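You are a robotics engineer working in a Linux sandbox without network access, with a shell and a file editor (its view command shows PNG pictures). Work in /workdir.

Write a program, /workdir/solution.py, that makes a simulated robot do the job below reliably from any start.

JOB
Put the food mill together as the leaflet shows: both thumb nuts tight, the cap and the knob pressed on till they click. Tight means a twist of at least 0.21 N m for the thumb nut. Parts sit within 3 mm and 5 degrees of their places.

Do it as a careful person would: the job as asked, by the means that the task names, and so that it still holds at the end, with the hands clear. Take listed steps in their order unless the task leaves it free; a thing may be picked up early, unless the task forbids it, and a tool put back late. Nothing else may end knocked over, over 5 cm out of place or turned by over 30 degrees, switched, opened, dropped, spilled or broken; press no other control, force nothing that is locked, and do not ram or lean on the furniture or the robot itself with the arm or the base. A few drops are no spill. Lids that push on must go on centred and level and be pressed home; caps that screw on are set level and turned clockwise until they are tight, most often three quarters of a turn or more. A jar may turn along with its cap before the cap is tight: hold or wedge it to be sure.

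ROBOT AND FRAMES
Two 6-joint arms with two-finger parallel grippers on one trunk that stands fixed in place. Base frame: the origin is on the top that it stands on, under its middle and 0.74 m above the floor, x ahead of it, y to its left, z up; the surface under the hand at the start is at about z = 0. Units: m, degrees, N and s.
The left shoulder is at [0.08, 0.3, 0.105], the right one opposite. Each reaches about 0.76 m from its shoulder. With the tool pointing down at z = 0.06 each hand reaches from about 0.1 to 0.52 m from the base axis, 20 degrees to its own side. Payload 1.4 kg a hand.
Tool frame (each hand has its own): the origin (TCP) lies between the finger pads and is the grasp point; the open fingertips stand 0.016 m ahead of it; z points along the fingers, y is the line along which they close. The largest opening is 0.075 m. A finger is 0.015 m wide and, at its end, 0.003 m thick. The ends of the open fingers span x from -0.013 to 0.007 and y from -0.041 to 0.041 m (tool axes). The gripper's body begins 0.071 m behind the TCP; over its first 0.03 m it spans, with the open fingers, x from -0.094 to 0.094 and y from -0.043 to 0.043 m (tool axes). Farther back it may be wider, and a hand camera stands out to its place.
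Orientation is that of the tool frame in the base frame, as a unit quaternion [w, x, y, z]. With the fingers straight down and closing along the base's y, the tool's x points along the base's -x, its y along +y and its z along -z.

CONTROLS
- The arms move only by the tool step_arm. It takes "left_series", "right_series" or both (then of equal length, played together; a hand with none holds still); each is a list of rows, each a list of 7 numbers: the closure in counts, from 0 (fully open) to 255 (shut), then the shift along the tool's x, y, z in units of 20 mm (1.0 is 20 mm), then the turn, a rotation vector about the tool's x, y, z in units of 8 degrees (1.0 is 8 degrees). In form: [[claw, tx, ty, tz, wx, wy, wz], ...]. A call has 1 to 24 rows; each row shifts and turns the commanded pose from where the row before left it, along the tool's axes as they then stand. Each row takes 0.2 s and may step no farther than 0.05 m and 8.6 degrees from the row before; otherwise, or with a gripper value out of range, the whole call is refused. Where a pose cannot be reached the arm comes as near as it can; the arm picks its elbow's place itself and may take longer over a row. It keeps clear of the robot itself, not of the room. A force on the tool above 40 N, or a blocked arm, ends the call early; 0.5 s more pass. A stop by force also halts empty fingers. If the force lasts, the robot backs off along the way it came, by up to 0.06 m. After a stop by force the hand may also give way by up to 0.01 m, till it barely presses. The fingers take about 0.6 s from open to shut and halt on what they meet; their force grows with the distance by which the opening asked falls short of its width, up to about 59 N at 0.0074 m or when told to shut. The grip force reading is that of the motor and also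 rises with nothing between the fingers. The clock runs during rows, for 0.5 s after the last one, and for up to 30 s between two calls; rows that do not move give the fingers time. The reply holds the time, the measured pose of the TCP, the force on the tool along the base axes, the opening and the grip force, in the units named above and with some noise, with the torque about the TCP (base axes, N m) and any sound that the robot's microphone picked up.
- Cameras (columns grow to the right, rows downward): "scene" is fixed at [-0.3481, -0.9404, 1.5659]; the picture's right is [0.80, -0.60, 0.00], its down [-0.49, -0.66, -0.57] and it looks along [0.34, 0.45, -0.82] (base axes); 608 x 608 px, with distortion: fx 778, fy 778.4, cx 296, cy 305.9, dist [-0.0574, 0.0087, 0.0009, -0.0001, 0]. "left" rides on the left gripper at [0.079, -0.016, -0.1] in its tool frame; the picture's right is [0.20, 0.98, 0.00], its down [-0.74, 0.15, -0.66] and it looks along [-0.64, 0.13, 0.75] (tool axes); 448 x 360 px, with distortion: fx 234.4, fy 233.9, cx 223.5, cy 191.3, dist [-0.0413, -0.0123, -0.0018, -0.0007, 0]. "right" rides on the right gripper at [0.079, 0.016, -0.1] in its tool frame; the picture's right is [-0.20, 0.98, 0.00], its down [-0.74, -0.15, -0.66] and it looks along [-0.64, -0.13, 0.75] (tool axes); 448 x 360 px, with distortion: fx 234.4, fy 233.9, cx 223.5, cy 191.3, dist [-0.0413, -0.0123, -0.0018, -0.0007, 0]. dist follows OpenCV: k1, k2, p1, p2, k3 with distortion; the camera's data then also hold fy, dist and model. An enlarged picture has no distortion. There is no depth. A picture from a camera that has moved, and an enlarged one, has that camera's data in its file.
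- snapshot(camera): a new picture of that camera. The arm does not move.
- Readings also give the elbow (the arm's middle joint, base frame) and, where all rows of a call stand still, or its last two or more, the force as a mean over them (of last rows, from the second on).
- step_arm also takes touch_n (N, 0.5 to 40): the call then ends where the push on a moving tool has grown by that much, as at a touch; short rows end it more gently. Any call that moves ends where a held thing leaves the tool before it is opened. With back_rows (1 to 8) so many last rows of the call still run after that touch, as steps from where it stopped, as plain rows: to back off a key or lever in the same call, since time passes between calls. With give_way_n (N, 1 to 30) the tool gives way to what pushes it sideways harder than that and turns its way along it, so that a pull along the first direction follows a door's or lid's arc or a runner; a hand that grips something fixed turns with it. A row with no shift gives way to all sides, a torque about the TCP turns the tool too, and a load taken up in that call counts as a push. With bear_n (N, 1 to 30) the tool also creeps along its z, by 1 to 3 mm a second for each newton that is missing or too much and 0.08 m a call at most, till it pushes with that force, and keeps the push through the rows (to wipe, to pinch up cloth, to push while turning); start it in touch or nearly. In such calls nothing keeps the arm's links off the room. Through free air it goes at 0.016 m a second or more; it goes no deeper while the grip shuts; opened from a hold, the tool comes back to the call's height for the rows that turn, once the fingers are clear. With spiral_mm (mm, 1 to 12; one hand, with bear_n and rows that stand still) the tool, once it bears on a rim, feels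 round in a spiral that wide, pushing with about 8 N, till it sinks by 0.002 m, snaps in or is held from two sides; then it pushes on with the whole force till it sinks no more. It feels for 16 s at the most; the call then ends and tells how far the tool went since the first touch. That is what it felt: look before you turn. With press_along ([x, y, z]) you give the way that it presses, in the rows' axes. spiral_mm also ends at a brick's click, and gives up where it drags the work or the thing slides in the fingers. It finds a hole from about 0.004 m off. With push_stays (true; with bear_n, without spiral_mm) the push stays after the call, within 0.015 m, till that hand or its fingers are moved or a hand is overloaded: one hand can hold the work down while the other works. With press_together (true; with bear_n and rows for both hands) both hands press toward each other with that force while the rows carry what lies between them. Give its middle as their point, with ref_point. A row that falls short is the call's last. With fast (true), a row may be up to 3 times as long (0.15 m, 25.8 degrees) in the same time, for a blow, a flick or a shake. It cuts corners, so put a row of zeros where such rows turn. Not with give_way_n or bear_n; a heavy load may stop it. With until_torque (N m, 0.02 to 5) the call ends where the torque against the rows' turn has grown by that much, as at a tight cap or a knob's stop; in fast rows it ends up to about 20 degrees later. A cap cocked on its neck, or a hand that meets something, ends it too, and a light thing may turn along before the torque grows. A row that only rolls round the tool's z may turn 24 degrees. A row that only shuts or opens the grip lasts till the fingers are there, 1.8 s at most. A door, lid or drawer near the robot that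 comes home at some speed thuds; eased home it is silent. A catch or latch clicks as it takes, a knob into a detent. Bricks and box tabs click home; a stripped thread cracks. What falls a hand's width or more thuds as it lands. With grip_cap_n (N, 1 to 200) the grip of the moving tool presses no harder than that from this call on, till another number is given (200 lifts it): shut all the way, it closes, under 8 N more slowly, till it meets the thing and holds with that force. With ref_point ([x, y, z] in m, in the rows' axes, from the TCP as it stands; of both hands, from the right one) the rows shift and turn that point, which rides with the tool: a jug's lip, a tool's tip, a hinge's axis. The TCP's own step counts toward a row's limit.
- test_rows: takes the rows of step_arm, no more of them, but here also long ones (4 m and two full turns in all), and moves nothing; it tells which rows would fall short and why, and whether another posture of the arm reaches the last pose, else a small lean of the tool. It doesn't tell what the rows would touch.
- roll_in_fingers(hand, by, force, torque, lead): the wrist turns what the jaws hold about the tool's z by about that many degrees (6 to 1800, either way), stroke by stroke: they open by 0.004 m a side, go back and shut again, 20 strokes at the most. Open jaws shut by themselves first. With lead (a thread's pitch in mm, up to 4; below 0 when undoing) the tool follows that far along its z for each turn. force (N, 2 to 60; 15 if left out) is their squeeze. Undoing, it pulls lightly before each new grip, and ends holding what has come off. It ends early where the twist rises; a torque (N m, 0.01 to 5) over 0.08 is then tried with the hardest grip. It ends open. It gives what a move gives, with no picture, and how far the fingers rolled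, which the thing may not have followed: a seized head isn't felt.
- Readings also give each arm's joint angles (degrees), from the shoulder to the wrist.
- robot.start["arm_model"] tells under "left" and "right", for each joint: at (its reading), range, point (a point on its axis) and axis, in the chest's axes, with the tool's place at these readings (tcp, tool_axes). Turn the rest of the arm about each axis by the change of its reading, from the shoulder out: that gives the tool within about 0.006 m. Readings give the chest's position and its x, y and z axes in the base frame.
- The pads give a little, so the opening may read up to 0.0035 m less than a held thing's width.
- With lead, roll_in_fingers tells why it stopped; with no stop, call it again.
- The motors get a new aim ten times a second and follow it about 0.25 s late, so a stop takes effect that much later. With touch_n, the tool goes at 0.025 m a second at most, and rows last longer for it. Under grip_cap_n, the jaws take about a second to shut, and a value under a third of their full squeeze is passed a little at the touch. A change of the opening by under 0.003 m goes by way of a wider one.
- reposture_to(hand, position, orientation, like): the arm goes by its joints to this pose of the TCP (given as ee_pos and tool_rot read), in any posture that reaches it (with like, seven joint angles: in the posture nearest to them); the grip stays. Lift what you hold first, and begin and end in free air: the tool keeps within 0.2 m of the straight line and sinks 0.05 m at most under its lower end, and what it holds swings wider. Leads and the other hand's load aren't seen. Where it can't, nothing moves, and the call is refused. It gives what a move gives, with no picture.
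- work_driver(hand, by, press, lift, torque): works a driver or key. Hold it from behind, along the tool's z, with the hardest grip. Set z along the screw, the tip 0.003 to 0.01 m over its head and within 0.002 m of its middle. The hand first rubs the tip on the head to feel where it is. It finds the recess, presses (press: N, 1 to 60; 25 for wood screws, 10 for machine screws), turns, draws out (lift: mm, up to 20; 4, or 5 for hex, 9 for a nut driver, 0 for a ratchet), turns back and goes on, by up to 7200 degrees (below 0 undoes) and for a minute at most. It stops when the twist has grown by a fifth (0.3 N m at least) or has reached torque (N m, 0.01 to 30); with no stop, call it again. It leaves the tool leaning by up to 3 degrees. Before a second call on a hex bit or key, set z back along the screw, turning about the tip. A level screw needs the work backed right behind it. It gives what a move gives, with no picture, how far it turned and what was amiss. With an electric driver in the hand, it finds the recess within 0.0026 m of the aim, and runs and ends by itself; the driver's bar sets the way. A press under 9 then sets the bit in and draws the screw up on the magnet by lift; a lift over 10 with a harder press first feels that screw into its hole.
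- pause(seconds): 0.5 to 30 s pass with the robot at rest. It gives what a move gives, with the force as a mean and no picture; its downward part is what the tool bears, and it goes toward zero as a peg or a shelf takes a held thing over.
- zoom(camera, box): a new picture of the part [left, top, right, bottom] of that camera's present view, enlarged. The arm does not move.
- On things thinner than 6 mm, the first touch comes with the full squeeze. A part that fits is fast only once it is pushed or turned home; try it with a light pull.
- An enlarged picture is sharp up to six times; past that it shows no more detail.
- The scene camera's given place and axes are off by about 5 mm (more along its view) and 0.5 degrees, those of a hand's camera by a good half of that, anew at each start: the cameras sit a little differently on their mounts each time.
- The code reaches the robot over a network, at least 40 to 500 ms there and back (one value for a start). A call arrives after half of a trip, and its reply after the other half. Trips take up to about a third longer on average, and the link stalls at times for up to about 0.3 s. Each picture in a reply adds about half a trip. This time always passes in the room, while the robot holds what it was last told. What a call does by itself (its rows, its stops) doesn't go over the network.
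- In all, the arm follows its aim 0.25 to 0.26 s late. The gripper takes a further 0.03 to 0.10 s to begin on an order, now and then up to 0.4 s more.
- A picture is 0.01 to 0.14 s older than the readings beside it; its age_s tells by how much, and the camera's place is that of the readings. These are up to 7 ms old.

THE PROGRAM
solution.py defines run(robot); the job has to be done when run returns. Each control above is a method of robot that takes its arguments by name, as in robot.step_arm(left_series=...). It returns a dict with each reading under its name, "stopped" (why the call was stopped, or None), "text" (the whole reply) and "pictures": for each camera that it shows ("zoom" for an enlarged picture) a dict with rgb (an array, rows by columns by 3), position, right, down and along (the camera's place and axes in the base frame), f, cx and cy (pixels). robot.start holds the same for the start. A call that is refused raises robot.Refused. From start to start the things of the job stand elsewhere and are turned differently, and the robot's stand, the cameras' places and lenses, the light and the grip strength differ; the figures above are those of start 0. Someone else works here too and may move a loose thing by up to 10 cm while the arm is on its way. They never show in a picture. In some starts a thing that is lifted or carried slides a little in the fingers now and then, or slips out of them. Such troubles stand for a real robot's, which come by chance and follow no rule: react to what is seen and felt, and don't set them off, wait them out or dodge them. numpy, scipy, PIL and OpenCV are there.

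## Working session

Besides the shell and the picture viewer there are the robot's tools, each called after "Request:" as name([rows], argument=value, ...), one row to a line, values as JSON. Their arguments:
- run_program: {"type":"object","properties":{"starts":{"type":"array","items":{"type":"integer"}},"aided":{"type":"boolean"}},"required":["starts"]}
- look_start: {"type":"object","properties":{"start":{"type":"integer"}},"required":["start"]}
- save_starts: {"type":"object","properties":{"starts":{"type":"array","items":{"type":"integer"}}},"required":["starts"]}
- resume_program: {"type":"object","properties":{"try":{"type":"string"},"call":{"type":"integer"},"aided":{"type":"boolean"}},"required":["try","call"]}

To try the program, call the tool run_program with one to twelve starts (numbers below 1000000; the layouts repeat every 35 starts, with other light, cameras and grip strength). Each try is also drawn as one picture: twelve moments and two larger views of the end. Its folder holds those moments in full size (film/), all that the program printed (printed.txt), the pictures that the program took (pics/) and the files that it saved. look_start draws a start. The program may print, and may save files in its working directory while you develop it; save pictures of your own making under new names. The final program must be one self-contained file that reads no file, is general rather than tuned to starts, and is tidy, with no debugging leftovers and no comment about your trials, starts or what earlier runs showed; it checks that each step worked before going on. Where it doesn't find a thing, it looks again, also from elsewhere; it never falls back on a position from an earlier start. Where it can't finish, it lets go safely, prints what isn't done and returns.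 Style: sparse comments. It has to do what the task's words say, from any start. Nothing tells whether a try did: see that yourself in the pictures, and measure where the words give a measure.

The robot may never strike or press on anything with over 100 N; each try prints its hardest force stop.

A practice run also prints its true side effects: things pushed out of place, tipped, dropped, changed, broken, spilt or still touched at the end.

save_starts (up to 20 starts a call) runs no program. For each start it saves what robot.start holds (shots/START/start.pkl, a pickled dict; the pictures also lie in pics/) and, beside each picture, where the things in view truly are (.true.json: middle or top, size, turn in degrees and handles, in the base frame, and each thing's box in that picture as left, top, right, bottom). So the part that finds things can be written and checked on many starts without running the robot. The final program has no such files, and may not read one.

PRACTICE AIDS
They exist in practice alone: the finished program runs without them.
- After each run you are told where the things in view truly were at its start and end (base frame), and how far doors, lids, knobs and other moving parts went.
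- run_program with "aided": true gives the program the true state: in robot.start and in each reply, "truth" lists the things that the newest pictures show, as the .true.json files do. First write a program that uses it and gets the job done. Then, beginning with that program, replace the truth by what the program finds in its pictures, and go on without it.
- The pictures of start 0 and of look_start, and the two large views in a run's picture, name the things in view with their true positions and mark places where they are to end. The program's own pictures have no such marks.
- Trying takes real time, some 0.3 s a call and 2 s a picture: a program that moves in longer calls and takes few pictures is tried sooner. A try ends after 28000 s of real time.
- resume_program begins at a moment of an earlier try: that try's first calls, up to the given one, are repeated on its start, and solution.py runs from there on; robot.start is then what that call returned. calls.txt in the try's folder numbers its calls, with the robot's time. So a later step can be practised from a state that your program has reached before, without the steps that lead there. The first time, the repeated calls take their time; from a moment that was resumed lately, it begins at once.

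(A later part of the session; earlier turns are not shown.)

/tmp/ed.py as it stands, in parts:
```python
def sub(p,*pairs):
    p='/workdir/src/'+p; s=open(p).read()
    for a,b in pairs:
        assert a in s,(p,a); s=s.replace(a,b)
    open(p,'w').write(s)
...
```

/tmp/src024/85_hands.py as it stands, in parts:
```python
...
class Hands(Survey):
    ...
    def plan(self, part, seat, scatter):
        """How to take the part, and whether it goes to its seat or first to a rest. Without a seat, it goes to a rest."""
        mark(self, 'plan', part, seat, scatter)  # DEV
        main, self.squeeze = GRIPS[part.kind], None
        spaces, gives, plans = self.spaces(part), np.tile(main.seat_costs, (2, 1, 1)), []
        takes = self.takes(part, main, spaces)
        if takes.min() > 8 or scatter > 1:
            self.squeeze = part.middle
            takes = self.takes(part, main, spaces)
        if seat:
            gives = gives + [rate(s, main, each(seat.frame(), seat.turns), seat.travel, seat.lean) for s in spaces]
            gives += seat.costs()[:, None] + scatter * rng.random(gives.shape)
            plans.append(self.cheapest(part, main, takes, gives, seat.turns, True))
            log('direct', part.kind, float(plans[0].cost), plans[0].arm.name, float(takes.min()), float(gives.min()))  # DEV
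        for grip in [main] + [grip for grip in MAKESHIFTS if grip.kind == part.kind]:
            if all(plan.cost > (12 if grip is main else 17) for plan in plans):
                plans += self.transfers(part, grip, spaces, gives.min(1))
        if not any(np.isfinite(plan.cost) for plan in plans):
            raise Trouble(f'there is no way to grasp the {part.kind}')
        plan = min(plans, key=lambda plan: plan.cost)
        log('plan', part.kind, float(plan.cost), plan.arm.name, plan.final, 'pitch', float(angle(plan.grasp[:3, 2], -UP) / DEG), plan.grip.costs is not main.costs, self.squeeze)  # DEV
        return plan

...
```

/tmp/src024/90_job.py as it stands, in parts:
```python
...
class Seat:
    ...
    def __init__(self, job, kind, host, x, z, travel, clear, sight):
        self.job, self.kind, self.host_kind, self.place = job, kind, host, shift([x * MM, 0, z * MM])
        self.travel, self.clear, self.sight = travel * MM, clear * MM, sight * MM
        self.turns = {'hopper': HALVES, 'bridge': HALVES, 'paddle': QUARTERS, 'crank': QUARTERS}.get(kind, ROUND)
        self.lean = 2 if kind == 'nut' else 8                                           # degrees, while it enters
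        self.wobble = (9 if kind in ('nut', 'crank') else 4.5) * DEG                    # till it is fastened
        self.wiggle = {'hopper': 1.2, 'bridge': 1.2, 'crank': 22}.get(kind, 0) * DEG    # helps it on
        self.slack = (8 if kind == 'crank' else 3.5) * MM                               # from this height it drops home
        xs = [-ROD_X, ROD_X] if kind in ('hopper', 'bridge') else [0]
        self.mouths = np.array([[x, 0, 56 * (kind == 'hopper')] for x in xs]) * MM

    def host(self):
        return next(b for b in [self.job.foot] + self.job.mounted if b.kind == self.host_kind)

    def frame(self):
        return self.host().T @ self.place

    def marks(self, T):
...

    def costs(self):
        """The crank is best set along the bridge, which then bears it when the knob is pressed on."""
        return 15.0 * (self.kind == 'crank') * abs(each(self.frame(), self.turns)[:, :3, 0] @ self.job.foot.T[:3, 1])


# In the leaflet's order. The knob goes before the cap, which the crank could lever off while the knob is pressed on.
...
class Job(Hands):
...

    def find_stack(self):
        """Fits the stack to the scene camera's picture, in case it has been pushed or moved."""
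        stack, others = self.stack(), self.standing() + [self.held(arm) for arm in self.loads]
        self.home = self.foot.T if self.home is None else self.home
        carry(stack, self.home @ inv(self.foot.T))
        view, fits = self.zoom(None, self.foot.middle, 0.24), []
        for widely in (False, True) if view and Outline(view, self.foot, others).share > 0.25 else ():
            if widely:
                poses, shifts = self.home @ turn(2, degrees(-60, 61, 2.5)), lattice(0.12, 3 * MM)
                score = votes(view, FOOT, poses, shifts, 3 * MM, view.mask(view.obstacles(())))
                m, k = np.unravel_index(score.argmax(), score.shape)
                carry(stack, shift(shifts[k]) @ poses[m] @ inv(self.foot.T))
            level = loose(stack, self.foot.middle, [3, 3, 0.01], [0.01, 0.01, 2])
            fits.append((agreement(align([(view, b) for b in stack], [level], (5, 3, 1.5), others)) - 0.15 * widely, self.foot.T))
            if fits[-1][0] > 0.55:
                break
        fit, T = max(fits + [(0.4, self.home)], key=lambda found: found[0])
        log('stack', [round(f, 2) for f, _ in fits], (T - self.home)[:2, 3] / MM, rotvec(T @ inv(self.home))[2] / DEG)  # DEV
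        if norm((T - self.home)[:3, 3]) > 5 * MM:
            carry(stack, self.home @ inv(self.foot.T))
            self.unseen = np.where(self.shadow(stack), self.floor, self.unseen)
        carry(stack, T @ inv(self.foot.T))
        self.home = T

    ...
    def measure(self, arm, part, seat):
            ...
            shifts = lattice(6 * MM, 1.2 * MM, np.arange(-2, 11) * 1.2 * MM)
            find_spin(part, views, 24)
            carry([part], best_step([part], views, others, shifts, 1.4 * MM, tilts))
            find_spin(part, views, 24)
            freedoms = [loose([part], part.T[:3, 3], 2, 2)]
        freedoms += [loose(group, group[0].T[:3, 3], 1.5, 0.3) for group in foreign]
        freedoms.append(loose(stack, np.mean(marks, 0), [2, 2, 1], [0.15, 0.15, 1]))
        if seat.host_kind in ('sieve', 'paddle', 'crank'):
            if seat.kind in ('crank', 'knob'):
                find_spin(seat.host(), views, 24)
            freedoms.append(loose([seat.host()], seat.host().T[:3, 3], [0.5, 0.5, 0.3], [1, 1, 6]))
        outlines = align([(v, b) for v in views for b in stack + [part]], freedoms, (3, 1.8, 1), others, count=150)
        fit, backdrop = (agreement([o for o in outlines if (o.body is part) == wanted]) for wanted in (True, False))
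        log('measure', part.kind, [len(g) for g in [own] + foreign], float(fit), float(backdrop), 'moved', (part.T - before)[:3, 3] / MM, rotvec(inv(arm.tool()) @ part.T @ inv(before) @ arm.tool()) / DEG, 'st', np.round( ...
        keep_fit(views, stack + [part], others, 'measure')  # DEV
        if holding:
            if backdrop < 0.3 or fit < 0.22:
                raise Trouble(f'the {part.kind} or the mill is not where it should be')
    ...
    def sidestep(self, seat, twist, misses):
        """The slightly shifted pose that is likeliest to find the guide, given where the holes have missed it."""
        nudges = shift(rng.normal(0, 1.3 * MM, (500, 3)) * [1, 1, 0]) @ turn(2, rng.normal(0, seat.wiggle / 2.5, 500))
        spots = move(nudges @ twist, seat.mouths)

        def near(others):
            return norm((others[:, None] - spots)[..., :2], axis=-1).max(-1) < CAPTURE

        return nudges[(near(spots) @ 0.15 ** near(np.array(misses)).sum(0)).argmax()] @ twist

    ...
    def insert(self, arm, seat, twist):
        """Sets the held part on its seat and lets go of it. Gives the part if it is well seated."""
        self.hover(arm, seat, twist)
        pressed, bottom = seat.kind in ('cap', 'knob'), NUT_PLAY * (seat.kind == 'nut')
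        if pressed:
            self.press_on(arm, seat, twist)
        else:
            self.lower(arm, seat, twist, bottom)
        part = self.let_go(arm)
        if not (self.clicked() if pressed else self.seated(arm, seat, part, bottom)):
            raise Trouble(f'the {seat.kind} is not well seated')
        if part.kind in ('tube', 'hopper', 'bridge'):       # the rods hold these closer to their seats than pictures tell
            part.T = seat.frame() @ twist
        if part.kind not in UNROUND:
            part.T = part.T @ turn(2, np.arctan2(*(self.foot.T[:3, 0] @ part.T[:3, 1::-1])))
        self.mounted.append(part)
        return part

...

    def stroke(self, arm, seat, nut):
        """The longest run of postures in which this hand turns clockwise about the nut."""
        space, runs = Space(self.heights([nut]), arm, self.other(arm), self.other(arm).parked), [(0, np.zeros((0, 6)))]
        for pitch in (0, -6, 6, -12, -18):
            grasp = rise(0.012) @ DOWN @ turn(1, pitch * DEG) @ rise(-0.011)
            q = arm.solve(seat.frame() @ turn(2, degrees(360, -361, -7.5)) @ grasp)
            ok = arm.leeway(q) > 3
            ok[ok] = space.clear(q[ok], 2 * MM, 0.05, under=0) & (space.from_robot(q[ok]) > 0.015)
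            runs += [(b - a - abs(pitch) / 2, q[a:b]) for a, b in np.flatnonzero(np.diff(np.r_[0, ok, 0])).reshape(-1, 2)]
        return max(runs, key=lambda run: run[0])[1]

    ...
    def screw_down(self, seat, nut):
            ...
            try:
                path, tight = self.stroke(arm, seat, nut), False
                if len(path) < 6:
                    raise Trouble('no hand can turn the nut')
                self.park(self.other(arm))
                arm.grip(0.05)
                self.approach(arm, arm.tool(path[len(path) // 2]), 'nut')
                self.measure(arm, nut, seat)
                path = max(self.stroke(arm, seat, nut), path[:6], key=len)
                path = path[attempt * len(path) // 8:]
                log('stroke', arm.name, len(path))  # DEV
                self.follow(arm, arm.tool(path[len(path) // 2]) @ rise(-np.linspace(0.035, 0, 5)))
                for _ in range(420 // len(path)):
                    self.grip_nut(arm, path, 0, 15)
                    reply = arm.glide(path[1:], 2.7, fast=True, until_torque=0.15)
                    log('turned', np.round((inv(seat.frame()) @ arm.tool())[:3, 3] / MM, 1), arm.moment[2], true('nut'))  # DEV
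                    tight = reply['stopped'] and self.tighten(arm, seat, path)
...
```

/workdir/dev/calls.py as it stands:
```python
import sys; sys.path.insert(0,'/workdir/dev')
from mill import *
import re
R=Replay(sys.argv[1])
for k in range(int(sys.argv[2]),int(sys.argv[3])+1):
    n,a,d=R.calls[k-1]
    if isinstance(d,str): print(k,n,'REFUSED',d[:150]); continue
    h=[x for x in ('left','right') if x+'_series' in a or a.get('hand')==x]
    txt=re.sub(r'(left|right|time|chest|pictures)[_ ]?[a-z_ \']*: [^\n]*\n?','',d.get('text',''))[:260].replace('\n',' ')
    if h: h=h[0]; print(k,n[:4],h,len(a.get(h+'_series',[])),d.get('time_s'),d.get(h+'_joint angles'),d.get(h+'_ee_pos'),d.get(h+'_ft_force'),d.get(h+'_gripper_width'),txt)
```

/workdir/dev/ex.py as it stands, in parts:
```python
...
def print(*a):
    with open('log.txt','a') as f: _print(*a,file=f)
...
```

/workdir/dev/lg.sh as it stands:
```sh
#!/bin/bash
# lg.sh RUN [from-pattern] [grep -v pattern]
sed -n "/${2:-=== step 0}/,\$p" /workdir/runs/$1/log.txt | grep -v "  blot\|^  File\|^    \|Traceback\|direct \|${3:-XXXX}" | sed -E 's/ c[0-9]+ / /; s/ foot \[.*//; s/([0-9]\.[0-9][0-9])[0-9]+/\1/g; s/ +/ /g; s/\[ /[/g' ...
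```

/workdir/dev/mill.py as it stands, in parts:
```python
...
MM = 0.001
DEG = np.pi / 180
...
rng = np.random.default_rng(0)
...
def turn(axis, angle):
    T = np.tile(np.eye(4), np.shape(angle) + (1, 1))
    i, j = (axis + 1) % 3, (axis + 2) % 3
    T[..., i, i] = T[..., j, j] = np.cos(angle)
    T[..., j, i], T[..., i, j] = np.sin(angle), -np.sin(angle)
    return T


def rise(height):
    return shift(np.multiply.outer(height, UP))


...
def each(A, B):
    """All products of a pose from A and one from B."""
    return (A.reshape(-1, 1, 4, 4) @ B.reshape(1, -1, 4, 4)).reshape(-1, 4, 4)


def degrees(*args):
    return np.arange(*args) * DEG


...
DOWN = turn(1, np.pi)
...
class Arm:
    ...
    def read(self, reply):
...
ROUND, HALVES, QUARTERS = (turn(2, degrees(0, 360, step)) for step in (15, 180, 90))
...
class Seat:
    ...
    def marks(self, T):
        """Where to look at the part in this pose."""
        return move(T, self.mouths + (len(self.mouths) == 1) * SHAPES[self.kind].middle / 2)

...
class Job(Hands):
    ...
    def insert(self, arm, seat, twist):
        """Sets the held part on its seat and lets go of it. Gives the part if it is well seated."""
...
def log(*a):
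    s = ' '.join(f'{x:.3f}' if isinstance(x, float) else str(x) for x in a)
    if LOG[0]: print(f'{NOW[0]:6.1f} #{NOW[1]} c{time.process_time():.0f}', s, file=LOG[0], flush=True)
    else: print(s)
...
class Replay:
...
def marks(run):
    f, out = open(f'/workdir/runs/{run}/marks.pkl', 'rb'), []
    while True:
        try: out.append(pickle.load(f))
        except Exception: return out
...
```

```bash
cd /workdir; cat > /tmp/tr.py <<'E'
import sys; sys.path.insert(0,'/workdir/dev')
from mill import *
import mill; mill.log=lambda *a:None
run,a,b=sys.argv[1],int(sys.argv[2]),int(sys.argv[3]); R=Replay(run); last=None
M={m[0]:m for m in marks(run)}
for k in range(a,b):
    n,x,d=R.calls[k-1]
    if isinstance(d,str): continue
    s=' '.join(f"{t['name'][-6:]} {np.round(np.array(t['centre'])*1000).astype(int).tolist()} {t['yaw']:.0f}/{t.get('tilt')}" for t in d.get('truth') or [] if t['name'].split()[-1] in sys.argv[4:])
    if s and s!=last: print(k,n,s); last=s
    if k in M and M[k][1]=='measure':
        L=M[k][2]; print(k,'  model',[(p[0],round(float(np.degrees(np.arctan2(p[1][1,0],p[1][0,0]))))) for p in L['parts'] if p[0] in sys.argv[4:]])
E
python /tmp/tr.py 024_start29 790 890 crank paddle; python /tmp/tr.py 024_start32 855 930 crank paddle; W=140 dev/lg.sh 024_start32 "step 10" "stack\|direct\|held\|ground\|at grasp\|gripped" | head -22
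```

```text
790 step_arm paddle [257, -261, 117] 1/0  crank [392, -637, 42] 0/0
793   model [('crank', 0), ('paddle', 0)]
808 step_arm paddle [257, -261, 117] 1/0  crank [393, -639, 42] 0/0
809 step_arm paddle [257, -261, 117] 1/0  crank [392, -636, 49] 0/1
810 step_arm paddle [257, -261, 117] 1/0  crank [386, -635, 68] 1/2
813 step_arm paddle [257, -261, 117] 1/0  crank [257, -234, 192] 90/5
814 reposture_to paddle [257, -261, 117] 1/0  crank [256, -233, 192] 90/5
815   model [('paddle', 0)]
816 zoom paddle [257, -261, 117] 1/0  crank [256, -233, 191] 90/5
819 step_arm paddle [257, -261, 117] 1/0  crank [268, -231, 184] 68/0
820 reposture_to paddle [257, -261, 117] 1/0  crank [267, -232, 183] 68/0
820   model [('paddle', -22)]
824 step_arm paddle [257, -261, 117] 1/0  crank [268, -233, 180] 67/1
825 step_arm paddle [257, -261, 117] 1/0  crank [268, -233, 168] 67/1
826 step_arm paddle [257, -261, 117] 1/0  crank [268, -233, 164] 67/2
827 step_arm paddle [257, -261, 117] 0/0  crank [268, -233, 164] 67/2
828 step_arm paddle [257, -261, 118] -13/2  crank [259, -229, 155] 87/3
829 step_arm paddle [257, -261, 118] -27/2  crank [271, -233, 156] 66/2
830 step_arm paddle [257, -261, 118] -27/1  crank [270, -233, 156] 66/2
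831 step_arm paddle [256, -262, 117] -28/0  crank [273, -235, 152] 62/12
832   model [('paddle', -23), ('crank', 67)]
836   model [('paddle', -29), ('crank', 62)]
856 step_arm paddle [255, -261, 117] -28/0  crank [271, -233, 153] 62/9
857 step_arm paddle [255, -261, 117] -28/0  crank [269, -234, 188] 62/10
859 zoom paddle [255, -261, 117] -28/0  crank [270, -234, 188] 62/10
861 step_arm paddle [255, -261, 117] -28/0  crank [272, -242, 190] 56/1
862   model [('paddle', -34)]
866 step_arm paddle [255, -261, 117] -28/0  crank [273, -237, 184] 52/0
866   model [('paddle', -38)]
870 step_arm paddle [255, -261, 117] -28/0  crank [274, -236, 180] 49/1
871 step_arm paddle [255, -261, 117] -28/0  crank [275, -236, 180] 49/1
872 step_arm paddle [255, -261, 117] -28/0  crank [274, -237, 167] 49/1
873 step_arm paddle [255, -261, 117] -28/0  crank [275, -236, 166] 49/1
874 step_arm paddle [256, -260, 118] -28/1  crank [276, -237, 163] 49/1
875 step_arm paddle [255, -260, 118] -32/1  crank [275, -237, 156] 49/1
877 step_arm paddle [257, -260, 118] -35/1  crank [279, -236, 151] 53/12
878   model [('paddle', -41), ('crank', 49)]
883   model [('paddle', -36), ('crank', 52)]
855 step_arm paddle [255, 39, 117] 0/0  crank [392, -337, 42] 0/0
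859   model [('crank', 0), ('paddle', -179)]
873 step_arm paddle [255, 39, 117] 0/0  crank [393, -338, 42] 0/0
874 step_arm paddle [255, 39, 117] 0/0  crank [390, -337, 48] 0/1
875 step_arm paddle [255, 39, 117] 0/0  crank [379, -336, 68] 0/2
878 step_arm paddle [255, 39, 117] 0/0  crank [254, 70, 187] 91/0
880 step_arm paddle [255, 39, 117] 0/0  crank [254, 70, 188] 91/0
880   model [('paddle', -179)]
883 step_arm paddle [255, 39, 117] 0/0  crank [253, 69, 178] 91/1
884   model [('paddle', -179)]
887 step_arm paddle [255, 39, 117] 0/0  crank [265, 66, 175] 69/1
888 step_arm paddle [255, 39, 117] 0/0  crank [266, 66, 181] 69/0
889 step_arm paddle [255, 39, 117] 0/0  crank [266, 66, 166] 69/1
890 step_arm paddle [255, 39, 117] 0/0  crank [265, 65, 167] 69/1
891 step_arm paddle [256, 38, 117] -11/0  crank [260, 68, 157] 83/1
892 step_arm paddle [255, 38, 117] -32/0  crank [267, 66, 154] 69/0
894 step_arm paddle [256, 38, 117] -32/0  crank [267, 67, 154] 67/2
895   model [('paddle', 159), ('crank', 69)]
927 step_arm paddle [255, 38, 117] -32/0  crank [267, 67, 154] 67/2
929 step_arm paddle [255, 38, 117] -32/0  crank [268, 67, 154] 67/2
1689.8 #860 === step 10 crank
1700.7 #866 inspect crank 0.78 [0.39 -0.33 0.04 ] [1.97 -1.01 0.30] 0.98
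1700.7 #866 plan crank 3.42 right True pitch 20.00 False None
1708.9 #870 pregrasp crank 0.74 [-1.63 0.76 0.01] [-3.21]
1719.1 #876 in hand crank 0.92 moved [1.13 0.24 -1.24] [0.16 0.48 -0.05] [-0.49]
1731.5 #882 measure crank [1, 1] 0.88 0.80 moved [0.57 2.44 -1.19] [-0.17 0.25 0.11 ] st [-1. 1.6 0.1]
1736.3 #886 measure crank [1, 1] 0.87 0.78 moved [0.02 0.21 0.29 ] [-0.10 0.05 0.15] st [0.5 1.2 1.2]
1743.3 #888 line up 1.65 [1.25] settled 0.56
1746.6 #889 slid 14.40 11.50 [0.4 0.7] [2. 3.2 1.9]
1749.1 #890 slid 2.78 10.84 [0.5 0.4] [1.6 2.1 5. ]
1758.0 #892 rubbed 10.84 -0.58 1.00 [0.2 1.4 0.1]
1763.6 #897 measure crank [1, 1] 0.88 0.83 moved [0.76 -1.98 -0.22] [1.07 1.99 1.27 ] st [0.5 0.9 0.9]
1763.6 #897 seated? crank 0.88 0.25 [-0.48] 2.07
1763.6 #897 TRUE crank [267. 67. 154.] yaw 67.0 tilt 2 z [0.13, 0.17]
1763.6 #897 === step 11 knob
1785.1 #908 inspect knob 0.86 [0.13 -0.21 0.01] [-0.54 -1.55 4.16] 78.12
1785.1 #908 plan knob 37.67 right False pitch 97.50 False None
1802.9 #914 pregrasp knob 0.77 [-0.57 0.66 -0.00] [1.28]
1814.4 #921 in hand knob 0.78 moved [1.09 0.36 0.82] [-0.06 -1.18 0.38] [0.74]
1819.3 #925 in hand knob 0.88 moved [-0.49 0.10 0.01] [-0.33 0.33 0.43] [0.43]
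1836.5 #936 inspect knob 0.86 [0.29 -0.21 0.03] [-0.56 -1.18 0.44] 93.25
1836.5 #936 plan knob 7.22 right True pitch 52.50 False None
```

```bash
cd /workdir; python - <<'E'
exec(open('/tmp/ed.py').read())
sub('90_job.py',
("self.turns = {'hopper': HALVES, 'bridge': HALVES, 'paddle': QUARTERS, 'crank': QUARTERS}.get(kind, ROUND)",
 "self.turns = {'hopper': HALVES, 'bridge': HALVES, 'paddle': QUARTERS, 'crank': HALVES}.get(kind, ROUND)"),
("'crank': 22}","'crank': 31}"),
("""        return self.host().T @ self.place
""","""        \"\"\"The crank goes along the bridge, which bears it when the knob is pressed on; the paddle turns to suit.\"\"\"
        T = self.host().T @ self.place
        return self.job.squared(T) if self.kind == 'crank' else T
"""),
("""
    def costs(self):
        \"\"\"The crank is best set along the bridge, which then bears it when the knob is pressed on.\"\"\"
        return 15.0 * (self.kind == 'crank') * abs(each(self.frame(), self.turns)[:, :3, 0] @ self.job.foot.T[:3, 1])
""",""),
("            if seat.kind in ('crank', 'knob'):\n","            if seat.kind == 'knob':\n"),
("turn(2, rng.normal(0, seat.wiggle / 2.5, 500))","turn(2, rng.normal(0, 0.5 * DEG, 500))"),
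("            part.T = part.T @ turn(2, np.arctan2(*(self.foot.T[:3, 0] @ part.T[:3, 1::-1])))\n","            part.T = self.squared(part.T)\n"),
("""    def find_stack(self):
""","""    def squared(self, T):
        \"\"\"This pose, turned about its own axis till it is in line with the foot.\"\"\"
        return T @ turn(2, np.arctan2(*(self.foot.T[:3, 0] @ T[:3, 1::-1])))

    def find_stack(self):
"""),
("""    def stroke(self, arm, seat, nut):""","""    def stroke(self, arm, seat, nut, raised=0.0):"""),
("grasp = rise(0.012) @ DOWN","grasp = rise(0.0125 + raised) @ DOWN"),
("path = max(self.stroke(arm, seat, nut), path[:6], key=len)","path = max(self.stroke(arm, seat, nut, attempt * 1.3 * MM), path[:6], key=len)"),
)
sub('85_hands.py',("gives += seat.costs()[:, None] + scatter * rng.random(gives.shape)","gives += scatter * rng.random(gives.shape)"))
E
for s in 32 33 37; do echo "== $s"; W=120 dev/lg.sh 024_start$s "step 12" "stack\|direct\|held\|ground\|at grasp\|gripped\|inspect\|pregrasp" | head -40; done
```

```text
== 32
1900.2 #973 === step 12 cap
1915.4 #982 plan cap 3.02 right True pitch 22.50 False None
1935.6 #994 in hand cap 0.97 moved [1.44 -0.99 -1.15] [0.19 1.52 0.04] [-0.21]
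1949.0 #1000 measure cap [1, 1] 0.95 0.74 moved [-0.33 0.53 0.26] [-0.43 1.5 -0.11] st [-1. 1.8 1.3]
1952.8 #1003 measure cap [1, 1] 0.92 0.75 moved [-0.21 -0.21 -0.20] [-0.33 -0.21 0.37] st [-0.6 2.5 1.6]
1960.5 #1007 line up 1.65 [5.58] settled 0.34
1963.4 #1008 slid 3.40 2.45 [0.3 -0.1] [1.9 2. 2.7]
1965.9 #1009 pressed 5.00 1.81 [-0.9 0.3 4.9]
1968.7 #1010 pressed 11.00 0.96 [0.1 0. 6.9]
1971.7 #1011 pressed 17.00 0.44 [-0.8 -0.8 8.3]
1975.4 #1012 pressed 23.00 -0.16 [0. -0.6 10.9]
1979.5 #1013 pressed 29.00 -0.40 [-0.8 -2.4 11.2]
1984.2 #1014 pressed 35.00 -0.56 [-1.8 -3.2 12.7]
1985.7 #1015 TROUBLE the cap does not click home 
2012.5 #1025 measure cap [1, 1] 0.95 0.61 moved [1.10 0.79 0.08] [0.50 -0.53 -0.16] st [-0.1 2.6 1.3]
2017.4 #1029 measure cap [1, 1] 0.95 0.59 moved [0.16 -0.14 -0.16] [0.16 -0.28 0.06] st [0.8 2. 1. ]
2024.2 #1033 line up 1.63 [9.16] settled 0.75
2027.3 #1034 slid 3.40 2.88 [0.6 -0.4] [1.7 2.3 1.6]
2029.9 #1035 pressed 5.00 2.46 [0.5 1.4 6. ]
2032.6 #1036 pressed 11.00 1.83 [0.8 1.2 7.3]
2035.7 #1037 pressed 17.00 1.40 [0.3 0.1 9.2]
2039.6 #1038 HEARD snap
2039.6 #1038 pressed 23.00 0.34 [0.6 1. 11.6]
2045.2 #1041 TRUE cap [256. 39. 160.] yaw 75.0 tilt 0 z [0.15, 0.16]
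2056.0 #1044 END
== 33
2281.9 #1249 === step 12 cap
2293.6 #1256 plan cap 3.01 right True pitch 22.50 False None
2313.4 #1268 in hand cap 0.76 moved [2.63 0.85 -0.71] [0.02 0.71 -0.13] [-0.92]
2323.9 #1274 measure cap [1, 1] 0.77 0.72 moved [1.07 1.04 -1.33] [1.26 0.17 -0.57 ] st [3. 2.9 3.2]
2327.1 #1277 measure cap [1, 1] 0.85 0.72 moved [-0.38 -0.34 0.05] [0.34 0.65 -0.2 ] st [3.9 2.7 3.8]
2332.6 #1280 line up 1.43 [4.39] settled 0.40
2335.6 #1281 slid 3.40 2.76 [-0.2 -0.8] [1.4 2.2 3.5]
2337.8 #1282 pressed 5.00 2.20 [0.2 1.9 3.9]
2340.4 #1283 pressed 11.00 0.65 [0.7 1. 8.3]
2343.4 #1284 pressed 17.00 0.26 [-0.9 -0.7 8.5]
2347.0 #1285 pressed 23.00 -0.60 [-0.8 -0.4 10.3]
2351.2 #1286 pressed 29.00 -0.98 [-1.3 -2.4 11.9]
2355.8 #1287 pressed 35.00 -1.20 [-1.8 -1.8 13. ]
2357.2 #1288 TROUBLE the cap does not click home 
2379.1 #1298 measure cap [1, 1] 0.83 0.80 moved [-0.28 -0.49 0.39] [0.09 1.42 0.16 ] st [2.1 3.9 3.4]
2383.5 #1302 measure cap [1, 1] 0.90 0.82 moved [-0.78 -0.65 0.51] [-1.23 0.58 0.5 ] st [2.2 2.9 3.8]
2388.3 #1305 line up 2.19 [5.01] settled 0.52
2391.3 #1306 slid 3.40 5.15 [0.4 0.3] [0.5 1.4 2.1]
2393.7 #1307 pressed 5.00 2.73 [-0.3 3.3 5.1]
2396.3 #1308 pressed 11.00 1.78 [-0.3 0.4 8.4]
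2399.5 #1309 HEARD snap
2399.5 #1309 pressed 17.00 0.66 [-0.7 0.6 8.3]
2404.6 #1312 TRUE cap [259. 41. 160.] yaw -47.0 tilt 0 z [0.15, 0.16]
2413.2 #1315 END
== 37
1678.3 #909 === step 12 cap
1694.0 #920 plan cap 3.45 right True pitch 15.00 False None
1712.4 #931 in hand cap 0.99 moved [-0.83 0.04 0.12] [0.03 2.16 -0. ] [-0.01]
1727.2 #940 measure cap [1, 1, 1] 0.98 0.85 moved [-0.82 0.93 0.97] [-0.54 1.13 0.03] st [-1.9 1.8 0.3]
1731.2 #944 measure cap [1, 1, 1] 0.97 0.83 moved [-0.16 -0.09 -0.04] [-0.16 1.48 0.07 ] st [-1. 1.3 1.3]
1736.3 #946 line up 2.01 [2.82] settled 0.47
1739.5 #947 slid 3.40 10.76 [-0.9 0.8] [0.5 1.2 6.6]
1744.4 #950 pecked 10.76 [0.3 -0.5] [-0. -0.7 13.4]
1747.4 #951 slid 2.76 2.92 [0.2 -0.4] [2.7 2.7 2. ]
1749.6 #952 pressed 5.00 2.02 [0.6 1.4 6.3]
1752.2 #953 pressed 11.00 1.45 [-0.2 0.4 8.2]
1755.3 #954 pressed 17.00 1.08 [1.9 1.4 8.9]
1759.1 #955 pressed 23.00 -0.09 [-2.1 -0.7 9.9]
1763.3 #956 pressed 29.00 -0.18 [-0.6 -1.3 11.7]
1768.3 #957 pressed 35.00 -0.54 [-1.1 -0.8 14.9]
1769.7 #958 TROUBLE the cap does not click home 
1796.0 #970 measure cap [1, 1, 1] 0.98 0.84 moved [0.11 0.22 0.13] [-0.15 -1.32 -0.06] st [-1.1 2.1 0.7]
1801.1 #975 measure cap [1, 1, 1] 0.98 0.86 moved [0.01 -0.34 0.18] [-0.08 0.34 -0.11] st [-1.1 1.8 0.8]
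1807.7 #978 line up 1.64 [8.67] settled 0.73
1810.7 #979 slid 3.40 3.36 [0.7 0.6] [0.2 1.1 2.2]
1813.1 #980 pressed 5.00 2.68 [1.9 2.5 6.1]
1815.9 #981 pressed 11.00 2.33 [2. 2.9 8.3]
1819.2 #982 HEARD snap
1819.2 #982 pressed 17.00 0.89 [0.2 1.7 9.9]
1824.6 #985 TRUE cap [257. 40. 160.] yaw -48.0 tilt 0 z [0.15, 0.16]
1835.3 #988 END
```

```bash
cd /workdir; cat > /tmp/cap.py <<'E'
import sys; sys.path.insert(0,'/workdir/dev')
from mill import *
import re
for run in sys.argv[1:]:
    R=Replay(run); L=open(R.dir+'/log.txt').read().splitlines(); line=run[2:]+' '; kind=None
    for l in L:
        if '=== step' in l: kind=l.split()[-1]; line+=('\n   '+kind+': ' if kind in('cap','knob') else '')
        if kind in('cap','knob') and (' pressed ' in l or 'HEARD' in l or 'TROUBLE' in l):
            k=int(l.split('#')[1].split()[0]); d=R.calls[k-1][2]
            if 'HEARD' in l: line+='*'; continue
            if 'TROUBLE' in l: line+=' || '; continue
            t=[t for t in d['truth'] if t['name'].endswith(kind)]; h='right' if 'right_series' in R.calls[k-1][1] else 'left'
            line+=f"{d[h+'_ft_force'][2]:.0f}N"+(f",{t[0]['centre'][2]*1000:.0f},{t[0]['tilt']}° " if t else ' ')
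    print(line)
E
python /tmp/cap.py 024_start{26,27,28,31,32,33,34,37,45,51} 022_start{7,12,14,19,55,81}; python dev/calls.py 024_start37 951 957 | cut -c1-150;  python dev/calls.py 024_start37 979 982 | cut -c1-150
```

```text
4_start26 
   knob: *6N,169,2° 
   cap: 8N,161,2° *13N,160,2° 
4_start27 
   knob: *3N,170,1° 
   cap: 8N,161,0° 8N,160,1° *13N,160,1° 
4_start28 
   knob: *4N,170,2° 
   cap: 6N,160,4° 10N,159,5° *15N,159,5° 
4_start31 
   knob: *6N,170,2° 
   cap: 8N,161,1° *11N,160,2° 
4_start32 
   knob: *3N,169,2° 
   cap: 5N,161,3° 7N,160,4° 8N,160,5° 11N,159,5° 11N,159,6° 13N,159,7°  || 6N,161,2° 7N,161,3° 9N,160,4° *12N,160,4° 
4_start33 
   knob:  || *4N,170,3° 
   cap: 4N,161,4° 8N,160,4° 8N,160,5° 10N,159,6° 12N,159,6° 13N,159,7°  || 5N,161,4° 8N,160,4° *8N,160,5° 
4_start34 
   knob: *6N,169,2° 
   cap: *7N,160,4° 
4_start37 
   knob: *5N,169,2° 
   cap: 6N,161,5° 8N,160,6° 9N,160,6° 10N,159,7° 12N,159,8° 15N,159,8°  || 6N,161,4° 8N,160,4° *10N,160,5° 
4_start45 
   knob: *6N,169,2° 
   cap: 6N,161,2° *11N,160,3° 
4_start51 
   knob: *6N,169,2° 
   cap: 5N,161,2° 8N,161,3° *11N,160,4° 
2_start7 
   knob: *6N,170,2° 
   cap: *8N,160,4° 
2_start12 
   knob: *5N,169,3° 
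   cap: 6N,161,2° 9N,160,3° *11N,160,3° 
2_start14 
   knob: *6N,169,2° 
   cap: 8N,160,2° *13N,160,2° 
2_start19 
   knob: *6N,169,2° 
   cap: *8N,160,3° 
2_start55 
   knob: *5N,169,1° 
   cap: 9N,160,2° *13N,160,2° 
2_start81 
   knob: *6N,169,2° 
   cap: 6N,161,3° *11N,160,3° 
951 step right 11 1747.4 [62.2, 17.1, 0.0, 72.8, 66.3, 90.7, -1.3] [0.2485, 0.0522, 0.1805] [2.7, 2.7, 2.0] 0.0202 
952 step right 7 1749.6 [62.2, 15.9, 0.0, 74.7, 64.5, 90.7, -1.3] [0.2488, 0.0516, 0.1798] [0.6, 1.4, 6.3] 0.0202 
953 step right 9 1752.2 [62.2, 15.4, 0.0, 75.6, 63.7, 90.6, -1.5] [0.2488, 0.0516, 0.1793] [-0.2, 0.4, 8.2] 0.0202 
954 step right 11 1755.3 [62.4, 14.5, 0.0, 77.0, 62.3, 90.8, -1.4] [0.2478, 0.052, 0.1791] [1.9, 1.4, 8.9] 0.0202 
955 step right 15 1759.1 [62.1, 13.8, 0.0, 78.3, 61.2, 90.6, -1.4] [0.2492, 0.051, 0.178] [-2.1, -0.7, 9.9] 0.0202 
956 step right 17 1763.3 [62.4, 12.7, 0.0, 79.9, 59.6, 90.7, -1.3] [0.2473, 0.0519, 0.1781] [-0.6, -1.3, 11.7] 0.0202 
957 step right 21 1768.3 [62.2, 12.2, 0.0, 80.8, 58.8, 90.6, -1.3] [0.2481, 0.0513, 0.1778] [-1.1, -0.8, 14.9] 0.0202 
979 step right 11 1810.7 [62.1, 18.7, 0.0, 70.4, 68.4, 90.8, -1.0] [0.2498, 0.0524, 0.18] [0.2, 1.1, 2.2] 0.0202 
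980 step right 8 1813.1 [62.4, 17.2, 0.0, 72.8, 66.1, 90.8, -0.9] [0.2481, 0.0528, 0.1796] [1.9, 2.5, 6.1] 0.0202 
981 step right 10 1815.9 [62.4, 16.2, 0.0, 74.4, 64.7, 90.9, -0.9] [0.2481, 0.0524, 0.1794] [2.0, 2.9, 8.3] 0.0202 
982 step right 12 1819.2 [62.1, 15.6, 0.0, 75.5, 63.9, 90.8, -1.0] [0.249, 0.0514, 0.178] [0.2, 1.7, 9.9] 0.0202 heard: snap
```

```bash
cd /workdir; ls; wc -l src/*
```

```text
build.py
dev
mont.py
pics
runs
shots
solution.py
src
start0
t1.py
t2.py
tab.py
   104 src/10_geo.py
   139 src/20_shapes.py
   302 src/30_vision.py
   241 src/40_arm.py
   150 src/50_space.py
   233 src/60_sight.py
   374 src/70_survey.py
   119 src/80_grips.py
   414 src/85_hands.py
   475 src/90_job.py
  2551 total
```

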